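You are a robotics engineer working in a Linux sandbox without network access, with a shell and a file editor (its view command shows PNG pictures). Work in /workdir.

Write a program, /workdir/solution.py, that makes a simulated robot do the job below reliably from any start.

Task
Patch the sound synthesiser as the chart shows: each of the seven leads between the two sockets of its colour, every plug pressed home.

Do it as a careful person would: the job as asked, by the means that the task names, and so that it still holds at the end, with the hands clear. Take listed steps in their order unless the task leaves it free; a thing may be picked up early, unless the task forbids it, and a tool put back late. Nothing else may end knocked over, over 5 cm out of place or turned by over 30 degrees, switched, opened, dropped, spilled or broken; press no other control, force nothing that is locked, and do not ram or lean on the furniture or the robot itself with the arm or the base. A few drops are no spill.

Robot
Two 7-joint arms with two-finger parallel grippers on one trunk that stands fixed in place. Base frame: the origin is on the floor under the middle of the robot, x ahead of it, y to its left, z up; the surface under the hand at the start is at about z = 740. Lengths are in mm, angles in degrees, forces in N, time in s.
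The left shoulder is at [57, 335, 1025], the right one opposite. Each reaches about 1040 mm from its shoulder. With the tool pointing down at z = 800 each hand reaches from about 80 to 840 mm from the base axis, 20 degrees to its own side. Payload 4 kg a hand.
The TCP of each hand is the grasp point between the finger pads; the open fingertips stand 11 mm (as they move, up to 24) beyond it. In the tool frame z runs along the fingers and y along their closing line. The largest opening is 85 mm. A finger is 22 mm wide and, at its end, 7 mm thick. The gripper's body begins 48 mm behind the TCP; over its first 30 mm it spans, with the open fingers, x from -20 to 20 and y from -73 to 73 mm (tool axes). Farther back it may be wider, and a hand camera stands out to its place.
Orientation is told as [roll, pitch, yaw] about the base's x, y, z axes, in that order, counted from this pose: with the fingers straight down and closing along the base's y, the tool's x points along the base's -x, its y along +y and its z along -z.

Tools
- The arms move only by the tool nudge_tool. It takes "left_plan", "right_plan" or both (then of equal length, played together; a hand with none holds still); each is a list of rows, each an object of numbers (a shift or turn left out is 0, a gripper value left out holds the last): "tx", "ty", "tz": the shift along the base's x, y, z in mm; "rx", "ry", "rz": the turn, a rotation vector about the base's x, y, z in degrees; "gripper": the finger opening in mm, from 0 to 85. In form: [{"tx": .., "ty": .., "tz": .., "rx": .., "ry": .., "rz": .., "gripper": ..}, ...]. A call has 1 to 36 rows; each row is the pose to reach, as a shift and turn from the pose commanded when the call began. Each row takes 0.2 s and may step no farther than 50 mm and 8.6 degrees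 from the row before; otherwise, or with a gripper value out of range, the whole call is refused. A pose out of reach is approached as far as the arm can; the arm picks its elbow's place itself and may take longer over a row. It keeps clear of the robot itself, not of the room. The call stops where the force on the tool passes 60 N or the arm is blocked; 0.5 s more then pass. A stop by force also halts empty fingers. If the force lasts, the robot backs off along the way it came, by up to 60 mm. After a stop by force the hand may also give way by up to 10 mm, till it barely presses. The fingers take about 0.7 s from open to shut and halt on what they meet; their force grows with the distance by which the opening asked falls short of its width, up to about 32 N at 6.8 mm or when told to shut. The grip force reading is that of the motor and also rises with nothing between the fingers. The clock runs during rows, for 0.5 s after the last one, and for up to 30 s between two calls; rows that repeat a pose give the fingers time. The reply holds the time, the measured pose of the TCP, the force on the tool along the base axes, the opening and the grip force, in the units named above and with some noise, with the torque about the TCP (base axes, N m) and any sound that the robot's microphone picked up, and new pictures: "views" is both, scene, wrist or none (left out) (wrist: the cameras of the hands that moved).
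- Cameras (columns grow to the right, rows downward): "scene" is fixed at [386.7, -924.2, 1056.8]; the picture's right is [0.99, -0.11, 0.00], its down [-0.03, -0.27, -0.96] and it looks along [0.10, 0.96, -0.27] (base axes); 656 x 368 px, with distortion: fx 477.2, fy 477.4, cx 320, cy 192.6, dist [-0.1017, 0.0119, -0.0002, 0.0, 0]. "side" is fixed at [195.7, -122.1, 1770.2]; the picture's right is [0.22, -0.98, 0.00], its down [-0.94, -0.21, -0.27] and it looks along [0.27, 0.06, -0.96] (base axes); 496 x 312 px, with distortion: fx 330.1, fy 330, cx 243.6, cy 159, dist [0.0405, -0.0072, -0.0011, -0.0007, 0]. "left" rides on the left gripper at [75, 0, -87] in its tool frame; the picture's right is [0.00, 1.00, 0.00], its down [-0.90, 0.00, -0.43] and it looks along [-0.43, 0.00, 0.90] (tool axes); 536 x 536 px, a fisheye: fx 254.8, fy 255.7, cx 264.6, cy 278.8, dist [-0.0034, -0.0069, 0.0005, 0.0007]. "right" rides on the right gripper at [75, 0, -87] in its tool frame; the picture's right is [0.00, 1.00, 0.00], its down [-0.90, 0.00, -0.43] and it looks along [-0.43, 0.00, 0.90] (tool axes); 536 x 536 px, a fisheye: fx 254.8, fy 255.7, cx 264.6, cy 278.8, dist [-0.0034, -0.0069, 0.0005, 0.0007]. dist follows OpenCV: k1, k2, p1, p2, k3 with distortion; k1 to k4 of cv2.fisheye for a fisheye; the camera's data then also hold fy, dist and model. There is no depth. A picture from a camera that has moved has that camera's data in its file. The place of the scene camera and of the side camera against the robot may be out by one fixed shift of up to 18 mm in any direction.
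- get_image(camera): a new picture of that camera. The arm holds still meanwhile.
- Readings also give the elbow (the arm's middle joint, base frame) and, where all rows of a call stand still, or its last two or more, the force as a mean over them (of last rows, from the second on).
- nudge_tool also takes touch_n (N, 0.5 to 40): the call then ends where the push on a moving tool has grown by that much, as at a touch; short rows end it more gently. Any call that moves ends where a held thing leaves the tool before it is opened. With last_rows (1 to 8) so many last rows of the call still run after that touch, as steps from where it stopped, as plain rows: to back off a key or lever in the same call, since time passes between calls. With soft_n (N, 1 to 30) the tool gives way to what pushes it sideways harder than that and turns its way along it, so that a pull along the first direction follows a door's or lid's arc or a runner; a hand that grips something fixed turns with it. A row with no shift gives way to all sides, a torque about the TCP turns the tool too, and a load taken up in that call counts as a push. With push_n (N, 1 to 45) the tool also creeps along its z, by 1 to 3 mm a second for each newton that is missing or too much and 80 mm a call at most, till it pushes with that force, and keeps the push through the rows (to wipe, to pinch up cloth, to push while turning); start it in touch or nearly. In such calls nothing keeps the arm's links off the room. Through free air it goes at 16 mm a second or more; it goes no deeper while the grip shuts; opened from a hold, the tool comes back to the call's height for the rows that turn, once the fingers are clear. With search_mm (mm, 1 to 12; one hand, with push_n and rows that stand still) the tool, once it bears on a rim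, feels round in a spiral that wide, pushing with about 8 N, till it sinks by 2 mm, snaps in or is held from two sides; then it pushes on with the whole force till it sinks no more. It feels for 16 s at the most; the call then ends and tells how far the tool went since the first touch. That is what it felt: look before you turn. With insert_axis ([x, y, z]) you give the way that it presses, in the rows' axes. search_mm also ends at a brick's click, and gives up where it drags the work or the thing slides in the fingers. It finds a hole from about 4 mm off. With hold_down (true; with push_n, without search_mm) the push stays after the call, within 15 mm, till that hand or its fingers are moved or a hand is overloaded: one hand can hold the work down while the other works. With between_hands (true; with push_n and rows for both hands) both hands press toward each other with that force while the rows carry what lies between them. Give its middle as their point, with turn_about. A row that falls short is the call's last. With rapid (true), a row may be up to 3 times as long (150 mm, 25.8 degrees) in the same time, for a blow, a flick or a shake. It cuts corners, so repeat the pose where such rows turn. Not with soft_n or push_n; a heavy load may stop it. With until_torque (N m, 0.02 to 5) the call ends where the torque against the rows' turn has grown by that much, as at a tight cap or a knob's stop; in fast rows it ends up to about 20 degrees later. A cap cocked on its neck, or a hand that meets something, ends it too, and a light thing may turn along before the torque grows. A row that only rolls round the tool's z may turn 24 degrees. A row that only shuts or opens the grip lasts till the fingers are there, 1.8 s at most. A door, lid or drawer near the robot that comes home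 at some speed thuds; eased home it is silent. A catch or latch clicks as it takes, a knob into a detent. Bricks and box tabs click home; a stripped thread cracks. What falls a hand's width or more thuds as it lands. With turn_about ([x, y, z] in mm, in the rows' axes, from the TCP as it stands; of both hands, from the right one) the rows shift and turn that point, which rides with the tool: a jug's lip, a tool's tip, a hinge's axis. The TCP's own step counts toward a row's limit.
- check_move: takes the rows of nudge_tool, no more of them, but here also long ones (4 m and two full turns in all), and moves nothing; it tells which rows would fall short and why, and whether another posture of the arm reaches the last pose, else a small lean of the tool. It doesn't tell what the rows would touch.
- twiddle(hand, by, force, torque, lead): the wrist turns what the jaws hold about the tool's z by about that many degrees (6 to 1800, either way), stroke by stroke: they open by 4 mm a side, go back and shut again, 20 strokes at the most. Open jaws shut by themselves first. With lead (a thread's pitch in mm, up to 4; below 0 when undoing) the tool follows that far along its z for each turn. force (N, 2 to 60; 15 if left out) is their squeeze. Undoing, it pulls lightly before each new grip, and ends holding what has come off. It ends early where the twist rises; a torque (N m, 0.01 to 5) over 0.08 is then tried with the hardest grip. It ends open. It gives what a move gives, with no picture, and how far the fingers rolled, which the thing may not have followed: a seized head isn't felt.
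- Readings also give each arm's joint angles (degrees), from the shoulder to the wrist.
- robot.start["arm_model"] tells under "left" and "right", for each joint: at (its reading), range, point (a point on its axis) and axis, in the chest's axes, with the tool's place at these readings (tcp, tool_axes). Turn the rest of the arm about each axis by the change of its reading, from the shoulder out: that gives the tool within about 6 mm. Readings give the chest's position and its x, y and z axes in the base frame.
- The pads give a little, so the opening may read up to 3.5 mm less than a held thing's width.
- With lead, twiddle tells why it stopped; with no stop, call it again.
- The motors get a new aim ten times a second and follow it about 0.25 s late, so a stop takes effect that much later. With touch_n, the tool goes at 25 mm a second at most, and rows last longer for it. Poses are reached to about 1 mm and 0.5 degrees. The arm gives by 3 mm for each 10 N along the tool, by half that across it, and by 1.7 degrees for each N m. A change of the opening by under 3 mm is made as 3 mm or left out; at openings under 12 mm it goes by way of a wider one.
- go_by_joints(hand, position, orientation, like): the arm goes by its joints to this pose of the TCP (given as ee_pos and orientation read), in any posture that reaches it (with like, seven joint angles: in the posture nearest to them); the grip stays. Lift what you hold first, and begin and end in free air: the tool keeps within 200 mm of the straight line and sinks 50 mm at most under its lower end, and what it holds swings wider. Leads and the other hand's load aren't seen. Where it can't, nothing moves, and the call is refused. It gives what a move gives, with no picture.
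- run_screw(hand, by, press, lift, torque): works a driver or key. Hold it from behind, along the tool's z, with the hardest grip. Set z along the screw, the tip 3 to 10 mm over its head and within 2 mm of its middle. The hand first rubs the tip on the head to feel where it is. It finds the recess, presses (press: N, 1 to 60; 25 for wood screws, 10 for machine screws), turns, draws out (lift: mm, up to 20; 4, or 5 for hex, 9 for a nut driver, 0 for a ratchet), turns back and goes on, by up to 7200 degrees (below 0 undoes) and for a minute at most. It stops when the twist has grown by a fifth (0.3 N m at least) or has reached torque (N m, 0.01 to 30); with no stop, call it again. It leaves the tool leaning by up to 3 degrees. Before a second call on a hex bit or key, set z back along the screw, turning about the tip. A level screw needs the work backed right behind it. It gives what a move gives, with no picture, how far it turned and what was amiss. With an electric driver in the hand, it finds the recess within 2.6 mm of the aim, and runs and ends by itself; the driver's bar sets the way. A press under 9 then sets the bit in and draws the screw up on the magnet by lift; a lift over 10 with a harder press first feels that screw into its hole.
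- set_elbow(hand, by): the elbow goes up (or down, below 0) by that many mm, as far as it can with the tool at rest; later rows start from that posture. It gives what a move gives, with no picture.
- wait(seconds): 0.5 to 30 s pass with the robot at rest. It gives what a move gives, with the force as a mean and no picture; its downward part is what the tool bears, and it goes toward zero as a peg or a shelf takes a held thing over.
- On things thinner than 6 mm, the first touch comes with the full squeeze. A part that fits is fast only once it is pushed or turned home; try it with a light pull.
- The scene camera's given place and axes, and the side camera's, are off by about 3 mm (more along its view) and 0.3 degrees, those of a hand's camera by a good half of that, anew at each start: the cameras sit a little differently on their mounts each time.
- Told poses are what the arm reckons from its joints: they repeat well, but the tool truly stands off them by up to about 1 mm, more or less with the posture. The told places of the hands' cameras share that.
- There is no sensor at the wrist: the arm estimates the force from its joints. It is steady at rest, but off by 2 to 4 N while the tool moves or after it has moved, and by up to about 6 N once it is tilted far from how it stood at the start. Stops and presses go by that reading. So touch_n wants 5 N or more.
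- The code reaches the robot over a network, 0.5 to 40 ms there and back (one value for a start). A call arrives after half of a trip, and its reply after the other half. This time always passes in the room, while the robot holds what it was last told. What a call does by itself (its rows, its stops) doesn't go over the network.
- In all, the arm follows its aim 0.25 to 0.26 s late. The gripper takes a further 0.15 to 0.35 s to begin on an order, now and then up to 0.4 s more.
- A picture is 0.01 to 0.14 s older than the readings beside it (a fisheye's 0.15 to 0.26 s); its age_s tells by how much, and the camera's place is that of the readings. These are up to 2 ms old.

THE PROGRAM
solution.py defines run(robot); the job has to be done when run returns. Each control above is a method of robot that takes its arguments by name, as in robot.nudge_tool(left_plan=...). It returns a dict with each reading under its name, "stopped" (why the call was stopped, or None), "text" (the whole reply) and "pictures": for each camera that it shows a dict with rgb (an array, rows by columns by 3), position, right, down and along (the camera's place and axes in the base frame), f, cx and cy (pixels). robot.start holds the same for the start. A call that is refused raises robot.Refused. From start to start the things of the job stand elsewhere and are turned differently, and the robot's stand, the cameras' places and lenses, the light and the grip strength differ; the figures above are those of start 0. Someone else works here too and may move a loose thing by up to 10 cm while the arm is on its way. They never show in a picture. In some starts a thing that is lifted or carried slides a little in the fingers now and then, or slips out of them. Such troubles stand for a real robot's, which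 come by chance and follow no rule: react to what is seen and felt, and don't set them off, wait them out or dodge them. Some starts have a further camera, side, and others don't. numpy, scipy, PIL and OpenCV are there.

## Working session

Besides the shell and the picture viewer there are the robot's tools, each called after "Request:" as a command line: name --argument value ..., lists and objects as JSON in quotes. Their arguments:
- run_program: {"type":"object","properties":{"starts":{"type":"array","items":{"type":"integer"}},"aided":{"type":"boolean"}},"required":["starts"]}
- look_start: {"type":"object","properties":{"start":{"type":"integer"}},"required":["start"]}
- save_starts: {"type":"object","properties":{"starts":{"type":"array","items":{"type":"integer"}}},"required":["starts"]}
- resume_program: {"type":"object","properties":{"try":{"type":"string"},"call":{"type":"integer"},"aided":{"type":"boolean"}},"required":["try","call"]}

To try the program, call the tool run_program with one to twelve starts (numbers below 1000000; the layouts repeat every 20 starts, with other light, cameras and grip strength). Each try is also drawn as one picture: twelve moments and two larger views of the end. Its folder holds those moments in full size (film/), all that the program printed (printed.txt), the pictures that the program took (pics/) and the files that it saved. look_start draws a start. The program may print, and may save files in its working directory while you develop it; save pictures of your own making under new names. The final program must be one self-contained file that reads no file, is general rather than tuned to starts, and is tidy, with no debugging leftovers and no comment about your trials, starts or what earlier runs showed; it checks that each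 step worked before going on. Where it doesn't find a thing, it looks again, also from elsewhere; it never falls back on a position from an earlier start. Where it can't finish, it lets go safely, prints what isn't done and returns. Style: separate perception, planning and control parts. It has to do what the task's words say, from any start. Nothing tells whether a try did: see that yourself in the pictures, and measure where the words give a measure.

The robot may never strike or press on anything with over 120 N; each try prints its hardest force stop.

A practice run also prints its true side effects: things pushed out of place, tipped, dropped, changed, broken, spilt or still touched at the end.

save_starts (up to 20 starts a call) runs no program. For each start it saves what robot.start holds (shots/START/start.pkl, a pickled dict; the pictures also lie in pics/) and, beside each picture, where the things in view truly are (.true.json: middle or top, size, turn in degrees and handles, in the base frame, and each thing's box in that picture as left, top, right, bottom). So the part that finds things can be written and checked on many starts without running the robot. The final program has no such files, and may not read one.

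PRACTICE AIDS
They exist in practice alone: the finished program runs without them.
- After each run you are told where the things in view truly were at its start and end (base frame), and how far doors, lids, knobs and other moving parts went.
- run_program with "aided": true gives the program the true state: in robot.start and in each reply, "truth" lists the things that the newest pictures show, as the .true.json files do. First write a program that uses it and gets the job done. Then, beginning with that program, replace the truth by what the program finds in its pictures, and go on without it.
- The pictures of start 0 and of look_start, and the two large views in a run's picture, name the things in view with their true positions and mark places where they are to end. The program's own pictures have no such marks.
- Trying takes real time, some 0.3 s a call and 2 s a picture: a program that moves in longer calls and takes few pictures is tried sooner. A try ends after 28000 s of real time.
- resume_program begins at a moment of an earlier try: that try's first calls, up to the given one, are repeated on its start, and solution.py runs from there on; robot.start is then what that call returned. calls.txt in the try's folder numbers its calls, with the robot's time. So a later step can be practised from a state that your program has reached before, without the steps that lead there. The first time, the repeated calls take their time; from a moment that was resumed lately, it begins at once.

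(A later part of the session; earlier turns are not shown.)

```bash
cd /workdir; cat src/f_plan.py
```

```text
# ======================================================================================
# Planning
# ======================================================================================

GRIP_SLANT = 35.0
UPRIGHT_GRIP = Plug(np.array([9.35, 0.0, 32.5]),
                    np.array([np.sin(np.radians(GRIP_SLANT)), 0.0, np.cos(np.radians(GRIP_SLANT))]))
WIDE, HANDOVER_OPENING, SOCKET_OPENING, TABLE_OPENING = 85.0, 44.0, 26.0, 21.0
SAFE_Z, HANG_Z, CARRY_Z, LIFT_Z = 900.0, 875.0, 885.0, 1170.0
HAND_GAP, HOME_HEIGHT, EMPTY_WIDTH = 45.0, 1.8, 1.0


def _gripper_cloud():
    """Points on the outside of the nearly shut gripper and its wrist, in the tool's frame."""
    boxes = [((-11, 11), (14, 21), (24, 8, -6)), ((-14, 14), (20, 41), (-20,)), ((-20, 0, 20), (30, 64), (-48, -78)),
             ((65, 95), (0, 24), (-80, -118)), ((-55,), (0, 35), (-85, -125))]
    points = [(x, side * y, z) for xs, ys, zs in boxes for x in xs for y in ys for z in zs for side in (-1, 1)]
    points += [52.0 * heading(degrees) + z * Z for degrees in range(0, 360, 45) for z in (-130, -190, -250, -310)]
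    return np.unique(np.array(points, float), axis=0)


GRIPPER_CLOUD = _gripper_cloud()


def box_distance(frame, low, high, points):
    """Distance from each point to a box in a frame; below 0 inside it."""
    local = frame.local(points)
    outside = np.maximum(np.asarray(low) - local, local - np.asarray(high))
    return np.linalg.norm(np.maximum(outside, 0.0), axis=-1) + np.minimum(outside.max(axis=-1), 0.0)


@dataclass
class Room:
    """What is known of the things on the table."""
    panel: Pose = None
    chart: Pose = None
    lying: dict = field(default_factory=dict)
    seated: dict = field(default_factory=dict)

    @property
    def table_z(self):
        return self.panel.p[2] - PANEL_HEIGHT

    def socket(self, socket):
        return self.panel.world(socket_place(socket))

    def clearance(self, pose, ignore=None):
        """How far a gripper at this pose stays from the case, the chart and the seated plugs."""
        points = pose.world(GRIPPER_CLOUD)
        gaps = [box_distance(self.panel, (CASE_FRONT, -CASE_HALF_WIDTH, -PANEL_HEIGHT),
                             (CASE_BACK, CASE_HALF_WIDTH, 2.0), points).min()]
        if self.chart:
            gaps.append(box_distance(self.chart, (-CHART_HALF_WIDTH, 0.0, -150.0),
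                                     (CHART_HALF_WIDTH, CHART_LENGTH, 4.0), points).min())
        for socket in self.seated.keys() - {ignore}:
            place = socket_place(socket)
            gaps.append(box_distance(self.panel, place - (5, 5, 0), place + (5, 5, 55), points).min())
        return float(min(gaps))


class Reach:
    """An arm's joints: where it can put its tool, and in which posture."""

    NEAREST = 275.0
    USUAL = np.radians([-30.0, 40.0, -70.0, 90.0, 40.0, 75.0, 120.0])

    def __init__(self, hand, model, chest):
        self.hand, self.side = hand, SIDE[hand]
        self.zero, self.limits = np.radians(model["at"]), np.radians(model["range"])
        self.points, self.axes = np.array(model["point"], float) + chest, unit(model["axis"])
        self.tool = Pose(np.array(model["tcp"], float) + chest, np.array(model["tool_axes"], float).T)
        self.shoulder, elbow, wrist = self.points[[1, 3, 5]]
        self.upper, self.fore = np.linalg.norm(elbow - self.shoulder), np.linalg.norm(wrist - elbow)
        self.wrist = -np.linalg.norm(wrist - self.tool.p) * Z

    def excess(self, pose):
        """How far the wrist of a pose lies out of reach; below 0 within it."""
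        distance = np.linalg.norm(pose.world(self.wrist) - self.shoulder)
        return max(distance - (self.upper + self.fore - 14.0), self.NEAREST - distance)

    def leaned(self, pose, most=40.0):
        """The pose, leaned about the fingertips just enough to come within reach."""
        pivot = pose.world(FINGER_TIP * Z)
        axis = np.cross(Z, self.shoulder - pivot)
        for degrees in sorted(np.arange(-most, most + 1.0, 2.0), key=abs):
            leaning = placing(FINGER_TIP * Z, pivot, turn(axis, degrees) @ pose.R)
            if self.excess(leaning) <= 0.0:
                return leaning
        return pose

    def pushed_out(self, pose):
        """The pose, moved ahead as far as it takes to unfold the arm."""
        while np.linalg.norm(pose.world(self.wrist) - self.shoulder) < self.NEAREST:
            pose = pose.shifted(5.0 * X)
        return pose

    def _chain(self, joints):
        link, points, axes = Pose(np.zeros(3), np.eye(3)), [], []
        for point, axis, R in zip(self.points, self.axes, Rotation.from_rotvec(self.axes * (joints - self.zero)[:, None]).as_matrix()):
            points.append(link.world(point))
            axes.append(link.R @ axis)
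            link = Pose(link.world(point - R @ point), link.R @ R)
        return Pose(link.world(self.tool.p), link.R @ self.tool.R), np.array(points), np.array(axes)

    def _solve(self, joints, pose, elbow=None):
        """Joints for a pose by the least motion, as the robot's own control has it, and the error left."""
        for _ in range(40):
            tool, points, axes = self._chain(joints)
            error = np.r_[(pose.p - tool.p) / 300.0, Rotation.from_matrix(pose.R @ tool.R.T).as_rotvec()]
            slopes = np.r_[np.cross(axes, tool.p - points).T / 300.0, axes.T]
            left = np.linalg.norm(error)
            if elbow is not None:
                error = np.r_[error, (elbow - points[3]) / 600.0]
                slopes = np.r_[slopes, (np.cross(axes, points[3] - points) * (np.arange(7) < 3)[:, None]).T / 600.0]
            if np.linalg.norm(error) < (0.003 if elbow is None else 0.02):
                break
            error *= min(1.0, 0.3 / np.linalg.norm(error))
            for _ in range(2):
                step = np.linalg.solve(slopes.T @ slopes + 0.001 * np.eye(7), slopes.T @ error)
                slopes = slopes * ((joints + step > self.limits[:, 0]) & (joints + step < self.limits[:, 1]))
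            joints = np.clip(joints + step, *self.limits.T)
        return joints, left

    def posture(self, pose, swivel):
        """Joints for a pose with the elbow swung out to the arm's own side by so many degrees."""
        line = pose.world(self.wrist) - self.shoulder
        distance = np.linalg.norm(line)
        along = min((self.upper ** 2 - self.fore ** 2 + distance ** 2) / (2 * distance), self.upper)
        outward = turn(line, -self.side * swivel) @ unit(np.cross(np.cross(line, Z), line))
        joints = self.USUAL.copy()
        joints[6] -= np.radians(self.side * tool_yaw(self.hand, pose.R))
        return self._solve(joints, pose, self.shoulder + along * unit(line) + np.sqrt(self.upper ** 2 - along ** 2) * outward)

    def better_posture(self, joints, poses):
        """A posture at the first pose that follows the others more easily than this one, if that is called for."""
        ease = self._ease(joints, poses)
        if ease > 6.0:
            return None
        postures = [self.posture(poses[0], swivel)[0] for swivel in (45.0, 30.0, 60.0, 75.0)]
        eases = [min(self._ease(posture, poses), 15.0) for posture in postures]
        return postures[int(np.argmax(eases))] if max(eases) > ease + 4.0 else None

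    def follows(self, joints, poses):
        """Whether the tool can follow these poses from a posture."""
        for pose in poses:
            joints, error = self._solve(joints, pose)
            if error > 0.01:
                return False
        return True

    def _ease(self, joints, poses):
        """How many degrees a posture has to spare, at the worst, as the tool follows these poses."""
        worst = np.inf
        for pose in poses:
            joints, error = self._solve(joints, pose)
            q = np.degrees(joints)
            worst = min(worst, q[1] - 8.0, 150.0 - abs(q[0]), 160.0 - abs(q[2]), q[4] + 25.0, q[5] - 8.0,
                        122.0 - q[5], q[6] + 110.0, 30.0 - 1500.0 * error)
        return worst


def tool_yaw(hand, R):
    """The tool's yaw, within the turn that the hand's last joint can follow."""
    return SIDE[hand] * ((SIDE[hand] * (bearing(R[:, 1]) - 90.0) + 110.0) % 360.0 - 110.0)


def between(hand, start, end, share):
    """A pose on the way between two, yawing the way round that the wrist allows."""
    first, last = tool_yaw(hand, start.R), tool_yaw(hand, end.R)
    level = Pose(start.p, turn(Z, -first) @ start.R).blend(Pose(end.p, turn(Z, -last) @ end.R), share)
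    return Pose(level.p, turn(Z, first + share * (last - first)) @ level.R)


def patch_order(patch):
    """The colours in an order that fills each column from the back, away from the hand."""
    left, order = dict(patch), []

    def hindered(colour):
        return sum(column == other_column and row > other_row for column, row in left[colour]
                   for other, sockets in left.items() if other != colour for other_column, other_row in sockets)

    while left:
        order.append(min(left, key=hindered))
        del left[order[-1]]
    return order


def park_pose(hand, busy=np.zeros(3)):
    """Where an idle hand waits, well to its own side of the place at which the other is busy."""
    return Pose(np.array([430.0, SIDE[hand] * max(300.0, SIDE[hand] * busy[1] + 260.0), 980.0]), attitude(0.0, -10.0))


def survey_poses(room, hand):
    """Poses from which the hand's camera looks down on its half of the table."""
    side, middle = SIDE[hand], room.panel.p
    places = [(-10.0, 290.0, 200.0), (-80.0, 110.0, 190.0), (110.0, 330.0, 230.0), (-90.0, 400.0, 220.0)]
    return [Pose(middle + (x, side * y, z), TOOL_DOWN) for x, y, z in places]


def chart_view(room, hand, attempt):
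    side = SIDE[hand]
    return Pose(room.panel.world((-40.0 - 20.0 * attempt, side * 50.0 * attempt, 290.0 + 10.0 * attempt)),
                attitude(bearing(room.panel.R[:, 0]) - side * 8.0 * attempt, -40.0))


@dataclass
class Pick:
    hand: str
    plug: Plug
    pose: Pose
    merit: float


def table_grasp(room, reach, plug, R):
    """The pose, with about these axes, that has the fingers round a lying plug and just off the table."""
    pose = reach.leaned(placing((FINGER_TIP - 4.0) * Z, plug.at(14.0), R), most=20.0)
    tips = pose.world([(x, y, FINGER_TIP) for x in (-11.0, 11.0) for y in (-12.0, 12.0)])
    return pose.shifted((room.table_z + 1.0 - tips[:, 2].min()) * Z)


def table_grasps(room, reach, plug):
    """Grasps from above on a lying plug's barrel, leaning only if there is no room otherwise, with their merits."""
    for half_turn in (0.0, 180.0):
        yaw = (reach.side * bearing(plug.axis) + half_turn + 35.0) % 360.0 - 35.0
        if yaw > 215.0:
            continue
        for axis, lean in ((X, 0.0), (X, 11.0), (X, -11.0), (Y, 18.0), (Y, -18.0)):
            pose = table_grasp(room, reach, plug, attitude(reach.side * yaw, 0.0) @ turn(axis, lean))
            room_to_spare = min(room.clearance(pose.backed(back)) for back in (0.0, 40.0, 80.0))
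            if reach.excess(pose) <= 2.0 and room_to_spare > 2.0:
                backwards = plug.axis @ pose.R[:, 0] < 0.0
                yield pose, (min(room_to_spare, 20.0) - 0.6 * angle_between(pose.R[:, 2], -Z) - 0.02 * abs(yaw - 60.0)
                             - 20.0 * backwards)
                break


def loop_gets_in_the_way(hand, pose, plug, plugs):
    """Whether a lead taken like this will arch over the free sockets, instead of lying back over the knobs.

    The cord keeps the curl that it has on the table, and the hand-overs turn that curl in a fixed way.
    """
    curl = sum(other.at(70.0) - plug.at(70.0) for other in plugs)
    return SIDE[hand] * curl @ pose.R[:, 1] > 0.0


def choose_pick(room, reaches, plugs, hands=HANDS, clutter=lambda plug: 0.0, turned_like=None):
    """The best grasp on any of these plugs of one lead; None if there is none."""
    picks = [Pick(hand, plug, pose, merit + 20.0 * plug.score - 200.0 * clutter(plug)
                  - 0.1 * max(0.0, 40.0 - SIDE[hand] * plug.middle[1]) - 35.0 * loop_gets_in_the_way(hand, pose, plug, plugs))
             for plug in plugs for hand in hands for pose, merit in table_grasps(room, reaches[hand], plug)
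             if turned_like is None or pose.gap(turned_like)[1] < 25.0]
    return max(picks, key=lambda choice: choice.merit, default=None)


def look_down_pose(room, reach, hand, grasp):
    """A pose that has the camera over a grasp's plug and its neighbours."""
    for ahead in (45.0, 20.0, 0.0, -30.0):
        pose = reach.leaned(grasp.backed(130.0).shifted(ahead * heading(tool_yaw(hand, grasp.R))))
        if room.clearance(pose) > 25.0:
            break
    return pose


def lifting_poses(room, reach, start):
    """Poses that lift a lead straight up till it hangs free, drawing in where the arm's reach ends."""
    poses = []
    for z in (start.p[2] + 110.0, 1010.0, LIFT_Z):
        pose = Pose(np.r_[start.p[:2], z], start.R)
        while reach.excess(reach.leaned(pose, 24.0)) > 0.0 and pose.p[0] > 450.0:
            pose = pose.shifted(-10.0 * X)
        poses.append(reach.leaned(pose))
    return poses


def laying_poses(room, reach, grip):
    """Poses that lay a hanging lead out straight on the table, beside the synthesiser's front corner."""
    yaw = bearing(room.panel.R[:, 0])
    near, far = (room.panel.world((x, reach.side * 265.0, -PANEL_HEIGHT)) for x in (-110.0, 70.0))
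    return [reach.leaned(placing(grip.middle, place, attitude(yaw, 0.0)))
            for place in (far + 400.0 * Z, far + 330.0 * Z, (near + far) / 2 + 230.0 * Z, near + 30.0 * Z)]


def is_home(height):
    return height is not None and height < HOME_HEIGHT


def on_barrel(width):
    """Whether fingers that shut to this width have a plug's barrel between them."""
    return 9.5 < width < 12.8


def search_steps(depth):
    """Steps along the line of sight by which to look for a socket that the pin has missed.

    The camera can't tell how far off the tip is; a pin that lands early is farther off than was thought.
    """
    return list(np.diff((0.0, 3.0, 1.5, 4.5, -1.5, 1.0) if depth < -0.5 else (0.0, 1.5, -1.5, 3.0, -3.0, 0.5)))


def moved_along_sight(grip, camera, farther):
    return Plug(grip.shoulder + farther * unit(grip.tip - camera), grip.axis)


def upright(grip, shoulder, yaw):
    """The tool pose that has a held plug's shoulder at a place, with its pin straight down."""
    return placing(grip.shoulder, shoulder, attitude(yaw, -float(np.clip(grip_slant(grip), 15.0, 50.0))))


def fit_to_insert(grip):
    """Whether a plug held like this can go home before the pads meet the panel, and is held firmly."""
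    corner = np.array([FINGER_HALF_WIDTH, 0.0, FINGER_TIP])
    barrel = np.array([grip.at(behind) for behind in np.arange(0.5, BARREL, 1.0)])
    in_pads = ((np.abs(barrel[:, 0]) < FINGER_HALF_WIDTH) & (barrel[:, 2] < FINGER_TIP)).sum()
    return 22.0 < grip_slant(grip) < 48.0 and (grip.shoulder - corner) @ grip.axis > 2.0 and in_pads >= 8


def hang_spot(room, receiver, attempt):
    """Where a free plug should hang for a hand, so that bare table lies behind it in the pictures."""
    aside = np.clip(room.panel.p[1] - SIDE[receiver] * 170.0, -290.0, 290.0) + SIDE[receiver] * (0.0, 40.0, 20.0)[attempt % 3]
    return np.array([np.clip(room.panel.p[0] - 90.0, 400.0, 480.0), aside, HANG_Z])


def hang_pose(holder, grip, spot, attempt):
    """The holder's pose that lets the middle of the lead's free plug hang at a spot, turned anew for each attempt."""
    R = attitude(-SIDE[holder] * (50.0, 22.0, 36.0)[attempt % 3], -15.0)
    cord = -R @ grip.axis
    hanging = 35.0 * unit(cord * [1.0, 1.0, 0.0]) - (CORD_LENGTH - grip.inset + 5.0 - 45.0 * ((1.0 + cord[2]) / 2) ** 3) * Z
    return placing(grip.at(BARREL + RELIEF), spot + (BARREL / 2 + RELIEF) * Z - hanging, R)


def release_pose(reach, grip, spot, holder):
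    """Where a hand lets go of a plug that is to hang at a spot: the cord nearly straight, for it keeps its bends."""
    for pitch, swing in itertools.product((58.0, 48.0, 38.0), (45.0, 58.0, 70.0)):
        R = attitude(-reach.side * swing, -float(np.clip(grip_slant(grip), 20.0, pitch)))
        cord = -R @ grip.axis
        slack = 22.0 + grip.inset + 50.0 * ((1.0 - cord[2]) / 2)
        pose = placing(grip.middle, spot - 35.0 * cord * [1.0, 1.0, 0.0] + slack * Z, R)
        if reach.excess(pose) < -5.0:
            break
    while hand_gap(pose, holder) < HAND_GAP + 15.0:
        pose = pose.shifted((0.0, reach.side * 10.0, 1.0))
    return pose


def look_at_hanging(receiver, middle, way, yaw, back, up):
    """A pose that has the hand so far back from a hanging plug and above it; way and yaw count from its own side."""
    return upright(UPRIGHT_GRIP, middle - back * heading(-SIDE[receiver] * way) + up * Z, -SIDE[receiver] * yaw)


def side_look(receiver, middle):
    """A pose for the first look at a hanging plug, well off the way the hand will come."""
    return look_at_hanging(receiver, middle, 78.0, 58.0, 100.0, 72.0)


def front_look(receiver, middle):
    """A pose for the second look at a hanging plug, from where the hand will come."""
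    return look_at_hanging(receiver, middle, 24.0, 24.0, 72.0, 52.0)


def far_looks(receiver, spot):
    """Poses that have all round a spot in view, and keep clear of a cord that hangs off it."""
    return [look_at_hanging(receiver, spot, way, yaw, 140.0, 110.0) for way, yaw in ((88.0, 68.0), (45.0, 45.0))]


def air_grasps(reach, plug, holder):
    """Tool poses that take a hanging plug nearly in the upright grip, clear of the holder's pose; the best first.

    The hand comes from where the plug doesn't lean towards it, for a more upright hand pushes the cord aside.
    """
    def grasp(swing, roll_share):
        yaw = -reach.side * swing
        roll = np.degrees(np.arctan2(plug.axis @ heading(yaw + 90.0), -plug.axis[2]))
        followed = roll_share * np.clip(roll, -25.0, 25.0)
        R = turn(heading(yaw), followed) @ attitude(yaw, -GRIP_SLANT)
        lean = grip_slant(plug.seen_from(Pose(plug.middle, R))) - GRIP_SLANT
        pitched = np.clip(lean, -18.0, max(lean - 11.0, -1.0))
        pose = placing(UPRIGHT_GRIP.middle, plug.middle, R @ turn(Y, pitched))
        return pose, (0.5 * abs(roll - followed) + 0.1 * abs(followed) + 0.6 * abs(lean - pitched) + 3.0 * max(pitched, 0.0)
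                      + 0.05 * abs(swing - 36.0) + max(HAND_GAP - hand_gap(pose, holder), 0.0) + max(reach.excess(pose), 0.0))

    options = itertools.product(np.arange(-6.0, 79.0, 6.0), (1.0, 0.5, 0.0))
    return [pose for pose, _ in sorted((grasp(*option) for option in options), key=lambda choice: choice[1])]


def socket_yaw(room, reach, grip, socket):
    """The yaw from which a hand reaches a socket and best keeps off the plugs around it."""
    yaws = bearing(room.panel.R[:, 0]) - reach.side * np.arange(-36.0, 37.0, 6.0)

    def merit(yaw):
        pose = upright(grip, room.socket(socket), yaw)
        return (min(room.clearance(pose.shifted(20.0 * Z), socket), 12.0) - 0.1 * abs(yaw + reach.side * 18.0)
                - 0.3 * max(reach.excess(pose), 0.0))

    return max(yaws, key=merit)


def pressing_way(reach, pose):
    """Down, and a little towards the shoulder, for the arm gives outwards under a load."""
    return unit(np.tan(np.radians(10.0)) * unit((reach.shoulder - pose.p) * [1.0, 1.0, 0.0]) - Z)


def sweeping_poses(room, centre, socket, sense):
    """A widening spiral about a pose over a socket, drawn in where the gripper would meet something."""
    least = min(room.clearance(centre, socket), 3.0)
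    poses = []
    for degrees in np.arange(0.0, 841.0, 40.0):
        offset = room.panel.R @ (min(0.3 + degrees / 700.0, 1.0) * heading(sense * degrees) * (12.0, 18.0, 0.0))
        while room.clearance(centre.shifted(offset), socket) < least - 0.5:
            offset = 0.8 * offset
        poses.append(centre.shifted(offset))
    return [centre] + poses + [centre]


def waiting_pose(room, reach, grip, socket, yaw):
    """Where a hand holds its plug while the other, at this yaw, works at a socket."""
    away = np.clip(-reach.side * yaw + 45.0, 25.0, 70.0)
    place = room.socket(socket) + (-10.0, reach.side * 185.0, 0.0)
    return reach.pushed_out(upright(grip, np.r_[place[:2], CARRY_Z], -reach.side * away))


def inspection_poses(room, hand):
    """Poses from which the hand's camera sees the fronts of the seated plugs."""
    return [Pose(room.panel.world((x, SIDE[hand] * y, z)), attitude(bearing(room.panel.R[:, 0]) - SIDE[hand] * swing, pitch))
            for x, y, z, swing, pitch in ((-60.0, 105.0, 150.0, 20.0, -22.0), (-45.0, 165.0, 125.0, 22.0, -30.0))]


def _way_round(room, reach, hand, start, end):
    """Three poses to pass through between two others, over the seated plugs and clear of the chart."""
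    def lifted(pose):
        return pose if pose.p[2] >= SAFE_Z else reach.leaned(pose.shifted((SAFE_Z - pose.p[2]) * Z))

    if np.linalg.norm((end.p - start.p)[:2]) < 15.0:
        return start, between(hand, start, end, 0.5), end
    wanted = min(15.0, room.clearance(lifted(start)) - 2.0, room.clearance(lifted(end)) - 2.0)
    stops = [lifted(start), lifted(end)]
    for back in (0.0, 60.0, 120.0, 180.0):
        corner = between(hand, *stops, 0.5)
        corner = Pose(np.array([corner.p[0] - back, corner.p[1], corner.p[2]]), corner.R)
        way = [between(hand, a, b, share) for a, b in ((stops[0], corner), (corner, stops[1])) for share in (0.2, 0.4, 0.6, 0.8, 1.0)]
        if min(room.clearance(pose) for pose in way) >= wanted:
            break
    return stops[0], corner, stops[1]


def hand_gap(left, right):
    return float(np.linalg.norm(left.world(GRIPPER_CLOUD)[:, None] - right.world(GRIPPER_CLOUD), axis=2).min())


def _stretched(legs, grips):
    """The legs, spread sideways so that a cord between the hands doesn't slacken and hook on a gripper."""
    def chord(poses):
        left, right = (poses[hand].world(grips[hand].at(BARREL + RELIEF + 25.0)) for hand in HANDS)
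        return left - right

    def spread(poses):
        x, y, z = chord(poses)
        lacking = np.sqrt(least ** 2 - x ** 2 - z ** 2) - y if np.linalg.norm((x, y, z)) < least - 1.0 else 0.0
        return {hand: pose.shifted(SIDE[hand] * lacking / 2 * Y) for hand, pose in poses.items()}

    least = min(205.0, max(np.linalg.norm(chord(legs[0])), np.linalg.norm(chord(legs[-1]))))
    return legs[:1] + [spread(poses) for poses in legs[1:-1]] + legs[-1:]


def route(room, reaches, starts, ends, grips):
    """Legs that take the hands to their ends, clear of the room and of each other."""
    def passing(shares):
        return [{hand: between(hand, a[hand], b[hand], share) for hand in HANDS} for a, b in (legs[:2], legs[1:]) for share in shares]

    ways = {hand: _way_round(room, reaches[hand], hand, starts[hand], ends[hand]) if hand in ends else (starts[hand],) * 3
            for hand in HANDS}
    legs = [{hand: ways[hand][k] for hand in HANDS} for k in range(3)]
    wanted = min(60.0, hand_gap(**legs[0]) - 2.0, hand_gap(**legs[2]) - 2.0)
    if min(hand_gap(**poses) for poses in passing((0.25, 0.5, 0.75, 1.0))) < wanted:
        spread = max(0.0, 215.0 - (legs[1]["left"].p[1] - legs[1]["right"].p[1])) / len(ends)
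        legs[1] = {hand: pose.shifted(SIDE[hand] * spread * Y * (hand in ends)) for hand, pose in legs[1].items()}
    if len(grips) == len(ends) == 2:
        legs = _stretched(legs[:1] + passing((0.3, 0.65, 1.0)), grips)
    return [{hand: leg[hand] for hand in ends} for leg in legs] + [ends]


def eased(steps, ramp=6):
    """Steps along the same way that gather and lose speed over about one swing of a hanging lead."""
    places = np.convolve(np.ones(len(steps) - 1), np.ones(ramp) / ramp).cumsum() if len(steps) > 1 else [0.0]
    indices = [min(int(place), max(len(steps) - 2, 0)) for place in places]
    return [{hand: between(hand, pose, steps[min(k + 1, len(steps) - 1)][hand], place - k) for hand, pose in steps[k].items()}
            for k, place in zip(indices, places)]
```

```bash
cd /workdir; cat src/a_head.py src/g_control.py
```

```text
"""Patch a desktop synthesiser as its chart shows.

One hand lifts a lead from above by a plug. The other takes the plug that hangs from it in a grip
that suits a socket, the first hand takes its own plug afresh in the same way, and each hand then
presses its plug into the socket that the chart names. Lengths are in mm, angles in degrees.

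Parts: geometry, perception, planning, control, and the job itself.
"""
import contextlib
import itertools
from dataclasses import dataclass, field

import cv2
import numpy as np
from scipy import ndimage, optimize
from scipy.spatial.transform import Rotation

# ======================================================================================
# Geometry
# ======================================================================================

X, Y, Z = np.eye(3)
TOOL_DOWN = np.diag([-1.0, 1.0, -1.0])
HANDS = ("left", "right")
SIDE = {"left": 1.0, "right": -1.0}
OTHER = {"left": "right", "right": "left"}

TABLE_Z = 740.0
PANEL_HEIGHT = 45.0
COLUMN_PITCH, ROW_PITCH = 54.0, 34.0
SOCKETS = [(c, r) for c, rows in enumerate((2, 3, 3, 3, 3, 1)) for r in range(rows)]
CASE_FRONT, CASE_BACK, CASE_HALF_WIDTH = -62.0, 100.0, 175.0

PIN, BARREL, RELIEF = 14.0, 26.0, 8.0
PIN_RADIUS, BARREL_RADIUS = 1.75, 5.5
CORD_LENGTH, CORD_RADIUS = 300.0, 1.6

FINGER_TIP, FINGER_HALF_WIDTH = 24.0, 11.0
CAMERA_IN_TOOL = np.array([75.0, 0.0, -87.0])


def unit(v):
    v = np.asarray(v, float)
    return v / np.maximum(np.linalg.norm(v, axis=-1, keepdims=True), 1e-9)


def turn(axis, degrees):
    return Rotation.from_rotvec(unit(axis) * np.radians(degrees)).as_matrix()


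def heading(degrees):
    return np.array([np.cos(np.radians(degrees)), np.sin(np.radians(degrees)), 0.0])


def bearing(v):
    return float(np.degrees(np.arctan2(v[1], v[0])))


def angle_between(a, b):
    return float(np.degrees(np.arccos(np.clip(unit(a) @ unit(b), -1.0, 1.0))))


def attitude(yaw, pitch):
    """Tool axes: pitch below 0 points the fingers along the yaw, with the camera underneath."""
    return turn(Z, yaw) @ turn(Y, pitch) @ TOOL_DOWN


@dataclass
class Pose:
    p: np.ndarray
    R: np.ndarray

    def world(self, local):
        return self.p + np.asarray(local, float) @ self.R.T

    def local(self, world):
        return (np.asarray(world, float) - self.p) @ self.R

    def shifted(self, by):
        return Pose(self.p + np.asarray(by, float), self.R)

    def backed(self, distance):
        return self.shifted(-distance * self.R[:, 2])

    def blend(self, other, share):
        spin = Rotation.from_matrix(other.R @ self.R.T).as_rotvec()
        return Pose(self.p + share * (other.p - self.p),
                    Rotation.from_rotvec(share * spin).as_matrix() @ self.R)

    def gap(self, other):
        """Distance and angle to another pose."""
        return (float(np.linalg.norm(other.p - self.p)),
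                float(np.degrees(Rotation.from_matrix(other.R @ self.R.T).magnitude())))


def placing(local, world, R):
    """The tool pose with axes R that puts a point of the tool on a point of the room."""
    return Pose(np.asarray(world, float) - R @ np.asarray(local, float), R)


def socket_place(socket):
    """A socket (column, row) in the panel's frame: x towards the knobs, y to the left."""
    return np.array([ROW_PITCH * (1 - socket[1]), COLUMN_PITCH * (2.5 - socket[0]), 0.0])


@dataclass
class Plug:
    """A plug by its shoulder (where the pin leaves the barrel) and the way its pin points.

    With an inset it stands for a stretch of the cord, that far in from the real plug.
    """
    shoulder: np.ndarray
    axis: np.ndarray
    score: float = 0.0
    inset: float = 0.0

    def at(self, behind):
        return self.shoulder - behind * self.axis

    @property
    def tip(self):
        return self.at(-PIN)

    @property
    def middle(self):
        return self.at(BARREL / 2)

    def seen_from(self, pose):
        return Plug(pose.local(self.shoulder), self.axis @ pose.R, self.score, self.inset)


# ======================================================================================
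# Control
# ======================================================================================

ROW_MM, ROW_DEGREES, MOST_ROWS = 46.0, 8.0, 34
ARM_GIVE, WIGGLE = 0.45, 1.2


class Setback(Exception):
    """A step didn't work; the job takes stock and goes on from there."""


class Missed(Setback):
    """The fingers shut where a plug should have been, and there was none."""


def shift_row(shift):
    return dict(zip(("tx", "ty", "tz"), map(float, shift)))


class Arms:
    """Both arms with their grippers and cameras."""

    def __init__(self, robot):
        self.robot, self.state = robot, robot.start
        self.mounts = dict.fromkeys(HANDS, CAMERA_IN_TOOL)
        self.snaps = self.pops = 0  # how often a plug was heard to go home, and to come out

    def _note(self, reply):
        self.state = reply
        self.snaps += str(reply.get("heard")).count("snap")
        self.pops += str(reply.get("heard")).count("pop")
        return reply

    @property
    def latched(self):
        return self.snaps - self.pops

    def pose(self, hand):
        turned = Rotation.from_euler("xyz", self.state[hand + "_orientation"], degrees=True).as_matrix()
        return Pose(np.array(self.state[hand + "_ee_pos"], float), turned @ TOOL_DOWN)

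    def poses(self):
        return {hand: self.pose(hand) for hand in HANDS}

    def joints(self, hand):
        return np.radians(self.state[hand + "_joint angles"])

    def width(self, hand):
        return float(self.state[hand + "_width"])

    def lift_force(self, hand):
        return float(self.state[hand + "_contact_force"][2])

    def view(self, hand, picture):
        return View(picture, self.pose(hand), self.width(hand), self.mounts[hand])

    def look(self, hand):
        return self.view(hand, self.robot.get_image(camera=hand)["pictures"][hand])

    def wait(self, seconds):
        self._note(self.robot.wait(seconds=seconds))

    def _nudge(self, plans, **options):
        try:
            return self._note(self.robot.nudge_tool(**{hand + "_plan": rows for hand, rows in plans.items()}, **options))
        except self.robot.Refused as refusal:
            raise Setback(f"a move was refused: {refusal}") from refusal

    def _rows(self, hand, poses, opening):
        start, rows = self.pose(hand), []
        for pose in poses:
            spin = Rotation.from_matrix(pose.R @ start.R.T).as_rotvec(degrees=True)
            rows.append({**shift_row(pose.p - start.p), **dict(zip(("rx", "ry", "rz"), map(float, spin)))})
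            if opening is not None:
                rows[-1]["gripper"] = opening
        return rows

    def steps(self, legs, step=ROW_MM):
        """The poses of the moving hands, row by row."""
        now = {hand: self.pose(hand) for hand in HANDS if any(hand in leg for leg in legs)}
        steps = []
        for leg in legs:
            goal, size = {**now, **leg}, 0.0
            for hand in now:
                way = [between(hand, now[hand], goal[hand], share) for share in np.linspace(0.0, 1.0, 5)]
                distance, angle = np.max([a.gap(b) for a, b in zip(way, way[1:])], axis=0)
                size = max(size, 4 * distance / step, 4 * angle / ROW_DEGREES)
            count = int(np.ceil(size - 1e-6))
            steps += [{hand: between(hand, now[hand], goal[hand], (k + 1) / count) for hand in now} for k in range(count)]
            now = goal
        return steps or [now]

    def _follow(self, steps, openings=None, **options):
        return self._nudge({hand: self._rows(hand, [poses[hand] for poses in steps], (openings or {}).get(hand))
                            for hand in steps[0]}, **options)

    def _retrace(self, way):
        """Take the hands back to the start of a way that they have followed in part."""
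        def distance(k):
            return sum(np.dot(self.pose(hand).gap(pose), (1.0, 5.0)) for hand, pose in way[k].items())

        self._follow(self.steps(way[min(range(len(way)), key=distance)::-1])[:MOST_ROWS])

    def move(self, legs, openings=None, step=ROW_MM, rest=0, touch=None, gently=False):
        """Take the hands through the legs' poses. Gives whether a touch ended the move."""
        steps = self.steps(legs, step)
        if gently:
            steps = eased([{hand: self.pose(hand) for hand in steps[0]}] + steps)
        steps += steps[-1:] * rest
        while steps:
            starts = {hand: self.pose(hand) for hand in steps[0]}
            batch = list(itertools.takewhile(lambda poses: all(starts[hand].gap(pose)[1] < 165.0 for hand, pose in poses.items()),
                                             steps[:MOST_ROWS]))
            steps = steps[len(batch):]
            stopped = self._follow(batch, openings, **({} if touch is None else {"touch_n": touch}))["stopped"]
            if stopped and touch is not None:
                return True
            if stopped:
                raise Setback(stopped)
            for hand, pose in batch[-1].items():
                distance, angle = self.pose(hand).gap(pose)
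                if touch is None and (distance > 20.0 or angle > 5.0):
                    self._retrace([starts] + batch)
                    raise Setback(f"the {hand} hand fell short by {distance:.0f} mm and {angle:.0f} degrees")
        return False

    def take_posture(self, hand, joints):
        """Bring the arm into another posture for the pose that it has, if there is a way to it."""
        with contextlib.suppress(self.robot.Refused):
            self._note(self.robot.go_by_joints(hand=hand, position=self.state[hand + "_ee_pos"],
                                               orientation=self.state[hand + "_orientation"], like=np.degrees(joints).tolist()))

    def settle(self, hand, pose, tolerance=0.5):
        """Bring a hand to a nearby pose as closely as the arm allows."""
        for _ in range(3):
            self.move([{hand: pose}], step=12.0)
            if np.linalg.norm((self.pose(hand).p - pose.p)[:2]) < tolerance:
                break

    def grip(self, hand, opening):
        self._nudge({hand: [{"gripper": opening}]})
        return self.width(hand)

    def _push(self, hand, rows, force, way, **options):
        """Push along a way, then take the load off again. Gives the pose reached."""
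        self._nudge({hand: rows}, push_n=force, insert_axis=way.tolist(), **options)
        reached = self.pose(hand)
        if self.lift_force(hand) > 6.0:
            self._nudge({hand: [shift_row(-ARM_GIVE * self.lift_force(hand) * way)]})
        return reached

    def press(self, hand, force, way):
        """Push while circling a little, which frees a pin that binds in its socket."""
        return self._push(hand, [shift_row(WIGGLE * heading(60.0 * k) * (2 < k < 9)) for k in range(10)], force, way)

    def feel_round(self, hand, force, width):
        """Push down and search in a spiral for a hole."""
        return self._push(hand, [{}] * 3, force, -Z, search_mm=width)
```

```bash
cd /workdir; cat src/e_plugs.py; head -30 /tmp/e3.py
```

```text
# ======================================================================================
# Perception: plugs
# ======================================================================================

LYING_MATCH, GLIMPSE_MATCH, STRETCH_MATCH = 0.77, 0.58, 0.35
HANGING_MATCH, HELD_MATCH, SEATED_MATCH = 0.68, 0.45, 0.62
FLANKS = np.array([(behind, radius, side) for side in (-1.0, 1.0) for behind, radius in
                   [(t, BARREL_RADIUS) for t in (1.5, 6.0, 10.5, 15.0, 19.5, 23.5)] + [(29.0, 3.5), (33.0, 2.6)]])
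RIM_ANGLES = np.radians([38.0, 58.0, 122.0, 142.0])
STEP_ANGLES = np.radians([28.0, 152.0])
OUTLINE_WEIGHTS = unit(np.r_[np.ones(len(FLANKS)), np.full(len(RIM_ANGLES), 1.5), np.ones(len(STEP_ANGLES))] ** 0.5) ** 2


class Silhouettes:
    """Plugs at many trial places (one a row), with the directions in which a view has their edges."""

    def __init__(self, view, shoulders, axes, blur):
        sight = shoulders - BARREL / 2 * axes - view.position
        reach = np.linalg.norm(sight, axis=1, keepdims=True)
        across = unit(np.cross(axes, sight))
        facing = np.where((axes * sight).sum(axis=1, keepdims=True) > 0, -1.0, 1.0)
        self.view, self.shoulders, self.axes, self.across = view, shoulders[:, None], axes[:, None], across[:, None]
        self.lengthwise = np.cross(sight / reach, across)[:, None]
        self.depthwise = (facing * np.cross(across, axes))[:, None]
        self.gap = (blur * reach / view.focal[0])[:, None]

    def along(self, ahead, aside=0.0):
        """Points so far ahead of the shoulder, and so far beside the axis."""
        return self.shoulders + np.reshape(ahead, (-1, 1)) * self.axes + np.reshape(aside, (-1, 1)) * self.across

    def rim(self, angles, way):
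        return BARREL_RADIUS * (np.cos(angles)[:, None] * self.across + way * np.sin(angles)[:, None] * self.depthwise)

    def astride(self, edges, outward):
        """The pixels just inside and just outside these edges."""
        return self.view.project(edges - self.gap * outward), self.view.project(edges + self.gap * outward)

    def contrast(self, inner, outer):
        return np.linalg.norm(pick(self.view.log, inner) - pick(self.view.log, outer), axis=-1)


def outline_match(view, colour, shoulders, axes, blur=1.2):
    """How well plugs at these places (one a row) match the picture; about 1 for a clear match."""
    plugs, like = Silhouettes(view, shoulders, axes, blur), likeness(view, colour)
    behind, radius, side = FLANKS.T
    edges = np.concatenate([plugs.along(-behind, radius * side),
                            plugs.shoulders + plugs.rim(RIM_ANGLES, 1.0),
                            plugs.along(0.5 - BARREL) + plugs.rim(STEP_ANGLES, -1.0)], axis=1)
    outward = np.concatenate([side[:, None] * plugs.across,
                              np.repeat(plugs.lengthwise, len(RIM_ANGLES), axis=1),
                              unit(np.sign(np.cos(STEP_ANGLES))[:, None] * plugs.across - plugs.lengthwise)], axis=1)
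    inner, outer = plugs.astride(edges, outward)
    outline = 0.45 * (pick(like, inner) - pick(like, outer)) + 0.3 * np.tanh(plugs.contrast(inner, outer) / 0.6)
    filled = view.sample(like, plugs.along([-3.0, -9.0, -15.0, -21.0, -28.0, -35.0]))
    pin = plugs.along([5.0, 8.0, 11.0])
    pin_shows = np.minimum(*[plugs.contrast(view.project(pin), view.project(pin + s * (PIN_RADIUS + 1.5 * plugs.gap) * plugs.across))
                             for s in (-1.0, 1.0)])
    beside_pin = view.sample(like, np.concatenate([pin + s * 4.0 * plugs.across for s in (-1.0, 1.0)], axis=1))
    return (outline @ OUTLINE_WEIGHTS + 0.3 * filled.mean(axis=1)
            + 0.08 * np.tanh(pin_shows / 0.4).mean(axis=1) - 0.15 * beside_pin.mean(axis=1))


def pin_match(view, shoulders, axes, blur):
    """Like outline_match, but for plugs near the camera, and by the edges of pin and shoulder alone."""
    plugs = Silhouettes(view, shoulders, axes, blur)

    def edge(points, outward):
        contrast = plugs.contrast(*plugs.astride(points, outward))
        return (contrast / (contrast + 0.4)).mean(axis=1)

    def flanks(ahead, radius):
        return sum(edge(plugs.along(ahead, side * radius), side * plugs.across) for side in (-1.0, 1.0)) / 2

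    present = (flanks([3.5, 6.0, 8.5, 11.0, 12.5], PIN_RADIUS) + 0.2 * flanks([-0.5, -2.0], BARREL_RADIUS)
               + 0.4 * edge(plugs.along(PIN, [-0.6, 0.6]), plugs.lengthwise)
               + 0.6 * edge(plugs.shoulders + plugs.rim(RIM_ANGLES, 1.0), plugs.lengthwise))
    stray = 0.8 * flanks([-5.0, -2.0, PIN + 2.5, PIN + 5.0], PIN_RADIUS) + 0.2 * flanks([4.0, 7.0], BARREL_RADIUS)
    return 0.65 * (present - stray)


def blobs(view, colour, points, size, count):
    """Indices into a grid of points where the colour is thickest, the thickest first."""
    like = view.sample(likeness(view, colour), points) * view.sees(points)
    thick = cv2.GaussianBlur(like, (0, 0), 0.6 * size) - cv2.GaussianBlur(like, (0, 0), 2.2 * size)
    peaks = np.argwhere((thick == ndimage.maximum_filter(thick, int(3 * size) | 1)) & (thick > 0.1))
    return [tuple(index) for index in peaks[np.argsort(-thick[tuple(peaks.T)])][:count]]


def _lying(params):
    """Shoulders and axes of plugs on the table, for rows of (x, y, yaw) of the barrel's middle."""
    yaw = np.radians(params[:, 2])
    axes = np.stack([np.cos(yaw), np.sin(yaw), np.zeros_like(yaw)], axis=1)
    middles = np.c_[params[:, :2], np.full(len(params), TABLE_Z + BARREL_RADIUS)]
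    return middles + BARREL / 2 * axes, axes


def lying_plugs(view, colour, around, reach, least=LYING_MATCH):
    """The plugs of a colour that lie on the table near a point, the clearer first."""
    step = 2.0
    grid = level_grid(around, reach, reach, step, TABLE_Z + BARREL_RADIUS)
    nudges = np.array([(along * heading(yaw)[0], along * heading(yaw)[1], yaw)
                       for yaw in range(0, 360, 12) for along in (-6, -3, 0, 3, 6, 9)], float)
    found = []
    for index in blobs(view, colour, grid, BARREL_RADIUS / step, 14):
        trials = np.r_[grid[index][:2], 0.0] + nudges
        rough = outline_match(view, colour, *_lying(trials), blur=2.0)
        fits = []
        for half in (trials[:, 2] < 180, trials[:, 2] >= 180):
            start = trials[half][np.argmax(rough[half])]
            fits.append(climb(lambda params: outline_match(view, colour, *_lying(params)), start, [1.5, 1.5, 5.0], rounds=3))
        best, score = max(fits, key=lambda fit: fit[1])
        shoulders, axes = _lying(best[None])
        plug = Plug(shoulders[0], axes[0], score)
        sideways = 12.0 * np.cross(Z, plug.axis)
        flanks = np.array([plug.at(behind) for behind in np.linspace(-10.0, 36.0, 12)])
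        if score > least and woodenness(view, np.r_[flanks + sideways, flanks - sideways]) > 0.3:
            found.append(plug)
    return distinct(found, 10.0)[:2]


def distinct(plugs, distance):
    """The plugs, the clearest first, without those that lie close to a clearer one."""
    kept = []
    for plug in sorted(plugs, key=lambda plug: -plug.score):
        if all(np.linalg.norm(plug.middle - better.middle) > distance for better in kept):
            kept.append(plug)
    return kept


def lying_stretches(view, colour, around, reach):
    """Stretches of a colour's cord; first those with bare table on both sides, a little way from a plug."""
    like = likeness(view, colour)
    grid = level_grid(around, reach, reach, 2.0, TABLE_Z + CORD_RADIUS).reshape(-1, 3)
    ways = np.array([heading(degrees) for degrees in range(0, 180, 10)])
    places = grid[(view.sample(like, grid) > 0.6) & view.sees(grid) & (woodenness(view, grid[:, None] + 9.0 * ways[::3]) > 0.4)]
    if not len(places):
        return []

    def pattern(alongs, asides):
        along, aside = np.array(list(itertools.product(alongs, asides))).T[..., None]
        blur = 3.0 * np.linalg.norm(places - view.position, axis=1)[:, None, None, None] / view.focal[0]
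        return places[:, None, None] + along * ways[:, None] + (aside + np.sign(aside) * blur) * np.cross(Z, ways)[:, None]

    beside = pattern(range(-15, 16, 5), [side * gap for side in (-1, 1) for gap in (1.8, 3, 4.5, 6, 8, 10, 12, 14, 16)])
    scores = view.sample(like, pattern(range(-12, 13, 3), [0])).mean(axis=-1) * (0.5 + 0.5 * woodenness(view, beside) ** 3)
    ends, found = [plug.middle for plug in lying_plugs(view, colour, around, reach + 60.0, 0.65)], []
    for place, way, score in zip(places, ways[scores.argmax(axis=1)], scores.max(axis=1)):
        onward = min((end - place for end in ends), key=np.linalg.norm, default=100.0 * way)
        axis, inset = way * np.copysign(1.0, way @ onward), min(np.linalg.norm(onward), 110.0)
        found.append(Plug(place + BARREL / 2 * axis, axis, score - 0.003 * abs(inset - 65.0), inset))
    return distinct([plug for plug in found if plug.score > STRETCH_MATCH and plug.inset > 45.0], 20.0)[:10]


def clutter_beside(view, colour, plug):
    """How much of other leads lies where the fingers would come down on a lying plug."""
    sideways = np.cross(Z, plug.axis)
    points = np.array([plug.at(behind) + offset * sideways - 3.0 * Z
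                       for behind in np.arange(0.0, 27.0, 2.0) for offset in np.arange(-18.0, 18.1, 2.0)])
    others = np.max([view.sample(likeness(view, name), points) for name in TINTS if name != colour], axis=0)
    return float((others > 0.5).mean())


def _hanging(params):
    """Shoulders and axes of hanging plugs, for rows of the barrel's middle and two leans."""
    axes = unit(np.c_[np.tan(np.radians(params[:, 3:5])), -np.ones(len(params))])
    return params[:, :3] + BARREL / 2 * axes, axes


def _fit_hanging(views, colour, start, doubt):
    def score(params, blur):
        return np.mean([outline_match(view, colour, *_hanging(params), blur) for view in views], axis=0) - doubt(params)

    leans = np.array([(0, 0, 0, a, b) for a in range(-45, 46, 9) for b in range(-45, 46, 9)], float)
    best = np.array(start, float)
    for _ in range(2):
        trials = np.vstack([best, best * [1, 1, 1, 0, 0] + leans])
        best, _ = climb(lambda params: score(params, 2.2), trials[np.argmax(score(trials, 2.2))], [3.0, 3.0, 3.0, 6.0, 6.0], rounds=2)
    best, value = climb(lambda params: score(params, 1.2), best, [1.0, 1.0, 1.0, 2.5, 2.5], rounds=3)
    shoulders, axes = _hanging(best[None])
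    return Plug(shoulders[0], axes[0], value)


def hanging_plug(views, colour, spot, reach=60.0):
    """The plug that hangs within about that reach of a spot, as all these views have it; None if there is none.

    A single view tells little of the depth, so there the expected height counts for much.
    """
    alone = len(views) == 1

    def doubt(params):
        off = params[:, :3] - spot
        stray = (1e-4 * np.maximum(np.hypot(off[:, 0], off[:, 1]) - reach, 0.0) ** 2
                 + 2e-4 * np.maximum(np.abs(off[:, 2]) - reach / 2, 0.0) ** 2)
        return stray + (1.0 if alone else 0.01) * (2e-5 * (params[:, 3:] ** 2).sum(axis=1) + 4e-4 * off[:, 2] ** 2)

    view, step = views[-1], 2.0
    sight = unit(spot - view.position)
    across = unit(np.cross(sight, Z))
    flat = level_grid((0.0, 0.0), reach + 60.0, reach + 30.0, step, 0.0)
    screen = spot + flat[..., :1] * across + flat[..., 1:2] * np.cross(across, sight)
    offsets = np.array([(depth, rise, lean) for depth in np.arange(-reach - 40.0, reach + 41.0, 4.0)
                        for rise in (-9, -6, -3, 0, 3, 6) for lean in range(-36, 37, 12)], float)
    starts = []
    for index in blobs(view, colour, screen, BARREL_RADIUS / step, 16):
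        middles = screen[index] + offsets[:, :1] * unit(screen[index] - view.position) + offsets[:, 1:2] * Z
        trials = np.c_[middles, offsets[:, 2:] * across[:2]]
        trials = trials[doubt(trials) <= max(doubt(trials).min(), 0.25)]
        values = np.mean([outline_match(v, colour, *_hanging(trials), 2.0) for v in views], axis=0) - doubt(trials)
        starts.append((values.max(), trials[np.argmax(values)]))
    starts.sort(key=lambda start: -start[0])
    best = max((_fit_hanging(views, colour, start, doubt) for _, start in starts[:3]), key=lambda plug: plug.score, default=None)
    return best if best and best.score > (GLIMPSE_MATCH if alone else HANGING_MATCH) else None


def swing(views, colour, plug):
    """How far a plug that hangs about there has moved between two pictures from one place."""
    shifts = np.array(list(itertools.product(np.arange(-12.0, 12.1, 1.0), np.arange(-6.0, 6.1, 1.0))))
    sight = unit(plug.middle - views[0].position)
    across = unit(np.cross(sight, Z))
    plane = np.array([across, np.cross(across, sight)])
    places = []
    for view in views:
        def score(params):
            return outline_match(view, colour, plug.shoulder + params @ plane, np.tile(plug.axis, (len(params), 1)))

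        values = score(shifts)
        weights = np.exp((values - values.max()) / 0.03)
        places.append(weights @ shifts / weights.sum())
    return float(np.linalg.norm(places[0] - places[1]))


def held_plug(view, colour, guess):
    """A held plug's place in the tool's frame, as the hand's own camera has it.

    The pads keep the plug in the tool's middle plane, and the camera lies in that plane too:
    it tells how far the plug has slid, and by foreshortening how it has turned, but no depth.
    """
    tool = view.tool

    def plugs(params):
        slant = np.radians(grip_slant(guess) + params[:, 1])
        axes = np.stack([np.sin(slant), np.zeros_like(slant), np.cos(slant)], axis=1)
        return guess.middle * [1.0, 0.0, 1.0] + (params[:, :1] + BARREL / 2) * axes + params[:, 2:] * Y, axes

    def match(params, blur):
        shoulders, axes = plugs(params)
        shoulders, axes = tool.world(shoulders), axes @ tool.R.T
        by_pin = pin_match(view, shoulders, axes, blur)
        if colour == "white":  # against the panel it has no colour of its own
            return by_pin
        return (by_pin + outline_match(view, colour, shoulders, axes, blur)) / 2

    def score(params, blur):
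        return match(params, blur) - 0.015 * np.abs(params[:, 0]) - (params[:, 1:] ** 2) @ [0.004, 0.01]

    trials = np.array(list(itertools.product(range(-12, 13), range(-12, 13, 4), [0])), float)
    best, _ = climb(lambda params: score(params, 1.2), trials[np.argmax(score(trials, 1.8))], [0.8, 2.0, 0.4])
    shoulders, axes = plugs(best[None])
    return Plug(shoulders[0], axes[0], float(match(best[None], 1.2)[0]))


def grip_slant(plug):
    """The angle from the tool's z to a held plug's pin, towards the camera."""
    return float(np.degrees(np.arctan2(plug.axis[0], plug.axis[2])))


def cord_near(view, mouth):
    """How much of the panel about a socket, in square mm, is hidden by coloured cords."""
    way = unit((mouth - view.position) * [1.0, 1.0, 0.0])
    patch = level_grid((6.0, 0.0), 15.0, 8.0, 1.0, 0.0)
    points = mouth + patch[..., :1] * way + patch[..., 1:2] * np.cross(Z, way)
    like = np.max([view.sample(likeness(view, colour), points) for colour in TINTS if colour != "white"], axis=0)
    return float((like > 0.6).sum())


def _height_by_ring(view, mouth):
    """How high a white plug stands, by how much of its socket's dark ring shows in front of it."""
    sight = mouth - view.position
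    way = unit(sight * [1.0, 1.0, 0.0])
    grey = view.rgb.mean(axis=2)
    steps = np.arange(-BARREL_RADIUS, BARREL_RADIUS, 0.25)
    strip = mouth + steps[:, None, None] * way + np.arange(-2.0, 2.1)[:, None] * np.cross(Z, way)
    around = np.median(view.sample(grey, mouth + 10.0 * np.array([heading(degrees) for degrees in range(0, 360, 20)])))
    dark = np.clip((0.58 - view.sample(grey, strip).mean(axis=1) / around) / 0.12, 0.0, 1.0)
    return float(min(0.25 * dark.sum() / np.tan(np.radians(angle_between(sight, -Z))), 6.0))


def standing_plug(view, colour, panel, socket):
    """How far a plug's shoulder stands above its socket; None if no plug is to be seen there."""
    mouth = panel.world(socket_place(socket))
    if not view.sees(mouth):
        return None
    if colour == "white":
        return _height_by_ring(view, mouth)
    rows = np.array(list(itertools.product(np.arange(-1.0, 13.0, 0.5), (-3, 0, 3), (-3, 0, 3))), float)
    axes = unit(np.c_[np.tan(np.radians(rows[:, 1:])), -np.ones(len(rows))])
    values = outline_match(view, colour, mouth - rows[:, :1] * axes, axes)
    return float(rows[np.argmax(values), 0]) if values.max() > SEATED_MATCH else None
def rep(f,old,new):
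    p='/workdir/src/'+f+'.py'; s=open(p).read(); assert s.count(old)==1,(f,old,s.count(old)); open(p,'w').write(s.replace(old,new))
def block(f,a,b,new):
    p='/workdir/src/'+f+'.py'; s=open(p).read(); i=s.index(a); j=s.index(b,i+1); open(p,'w').write(s[:i]+new+s[j:])
block('f_plan','def hang_spot','def hang_pose','''def hang_spot(room, receiver, attempt):
    """Where a free plug should hang for a hand, so that bare table lies behind it in the pictures."""
    aside = np.clip(room.panel.p[1] - SIDE[receiver] * 170.0, -290.0, 290.0) + SIDE[receiver] * (0.0, 40.0, 20.0)[attempt % 3]
    return np.array([np.clip(room.panel.p[0] - 90.0, 400.0, 480.0), aside, HANG_Z])


''')
block('f_plan','def side_look','def air_grasps','''def look_at_hanging(receiver, middle, way, yaw, back, up):
    """A pose that has the hand so far back from a hanging plug and above it; way and yaw count from its own side."""
    return upright(UPRIGHT_GRIP, middle - back * heading(-SIDE[receiver] * way) + up * Z, -SIDE[receiver] * yaw)


def side_look(receiver, middle):
    """A pose for the first look at a hanging plug, well off the way the hand will come."""
    return look_at_hanging(receiver, middle, 78.0, 58.0, 100.0, 72.0)


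def front_look(receiver, middle):
    """A pose for the second look at a hanging plug, from where the hand will come."""
    return look_at_hanging(receiver, middle, 24.0, 24.0, 72.0, 52.0)


def far_looks(receiver, spot):
    """Poses that have all round a spot in view, and keep clear of a cord that hangs off it."""
    return [look_at_hanging(receiver, spot, way, yaw, 140.0, 110.0) for way, yaw in ((88.0, 68.0), (45.0, 45.0))]
```

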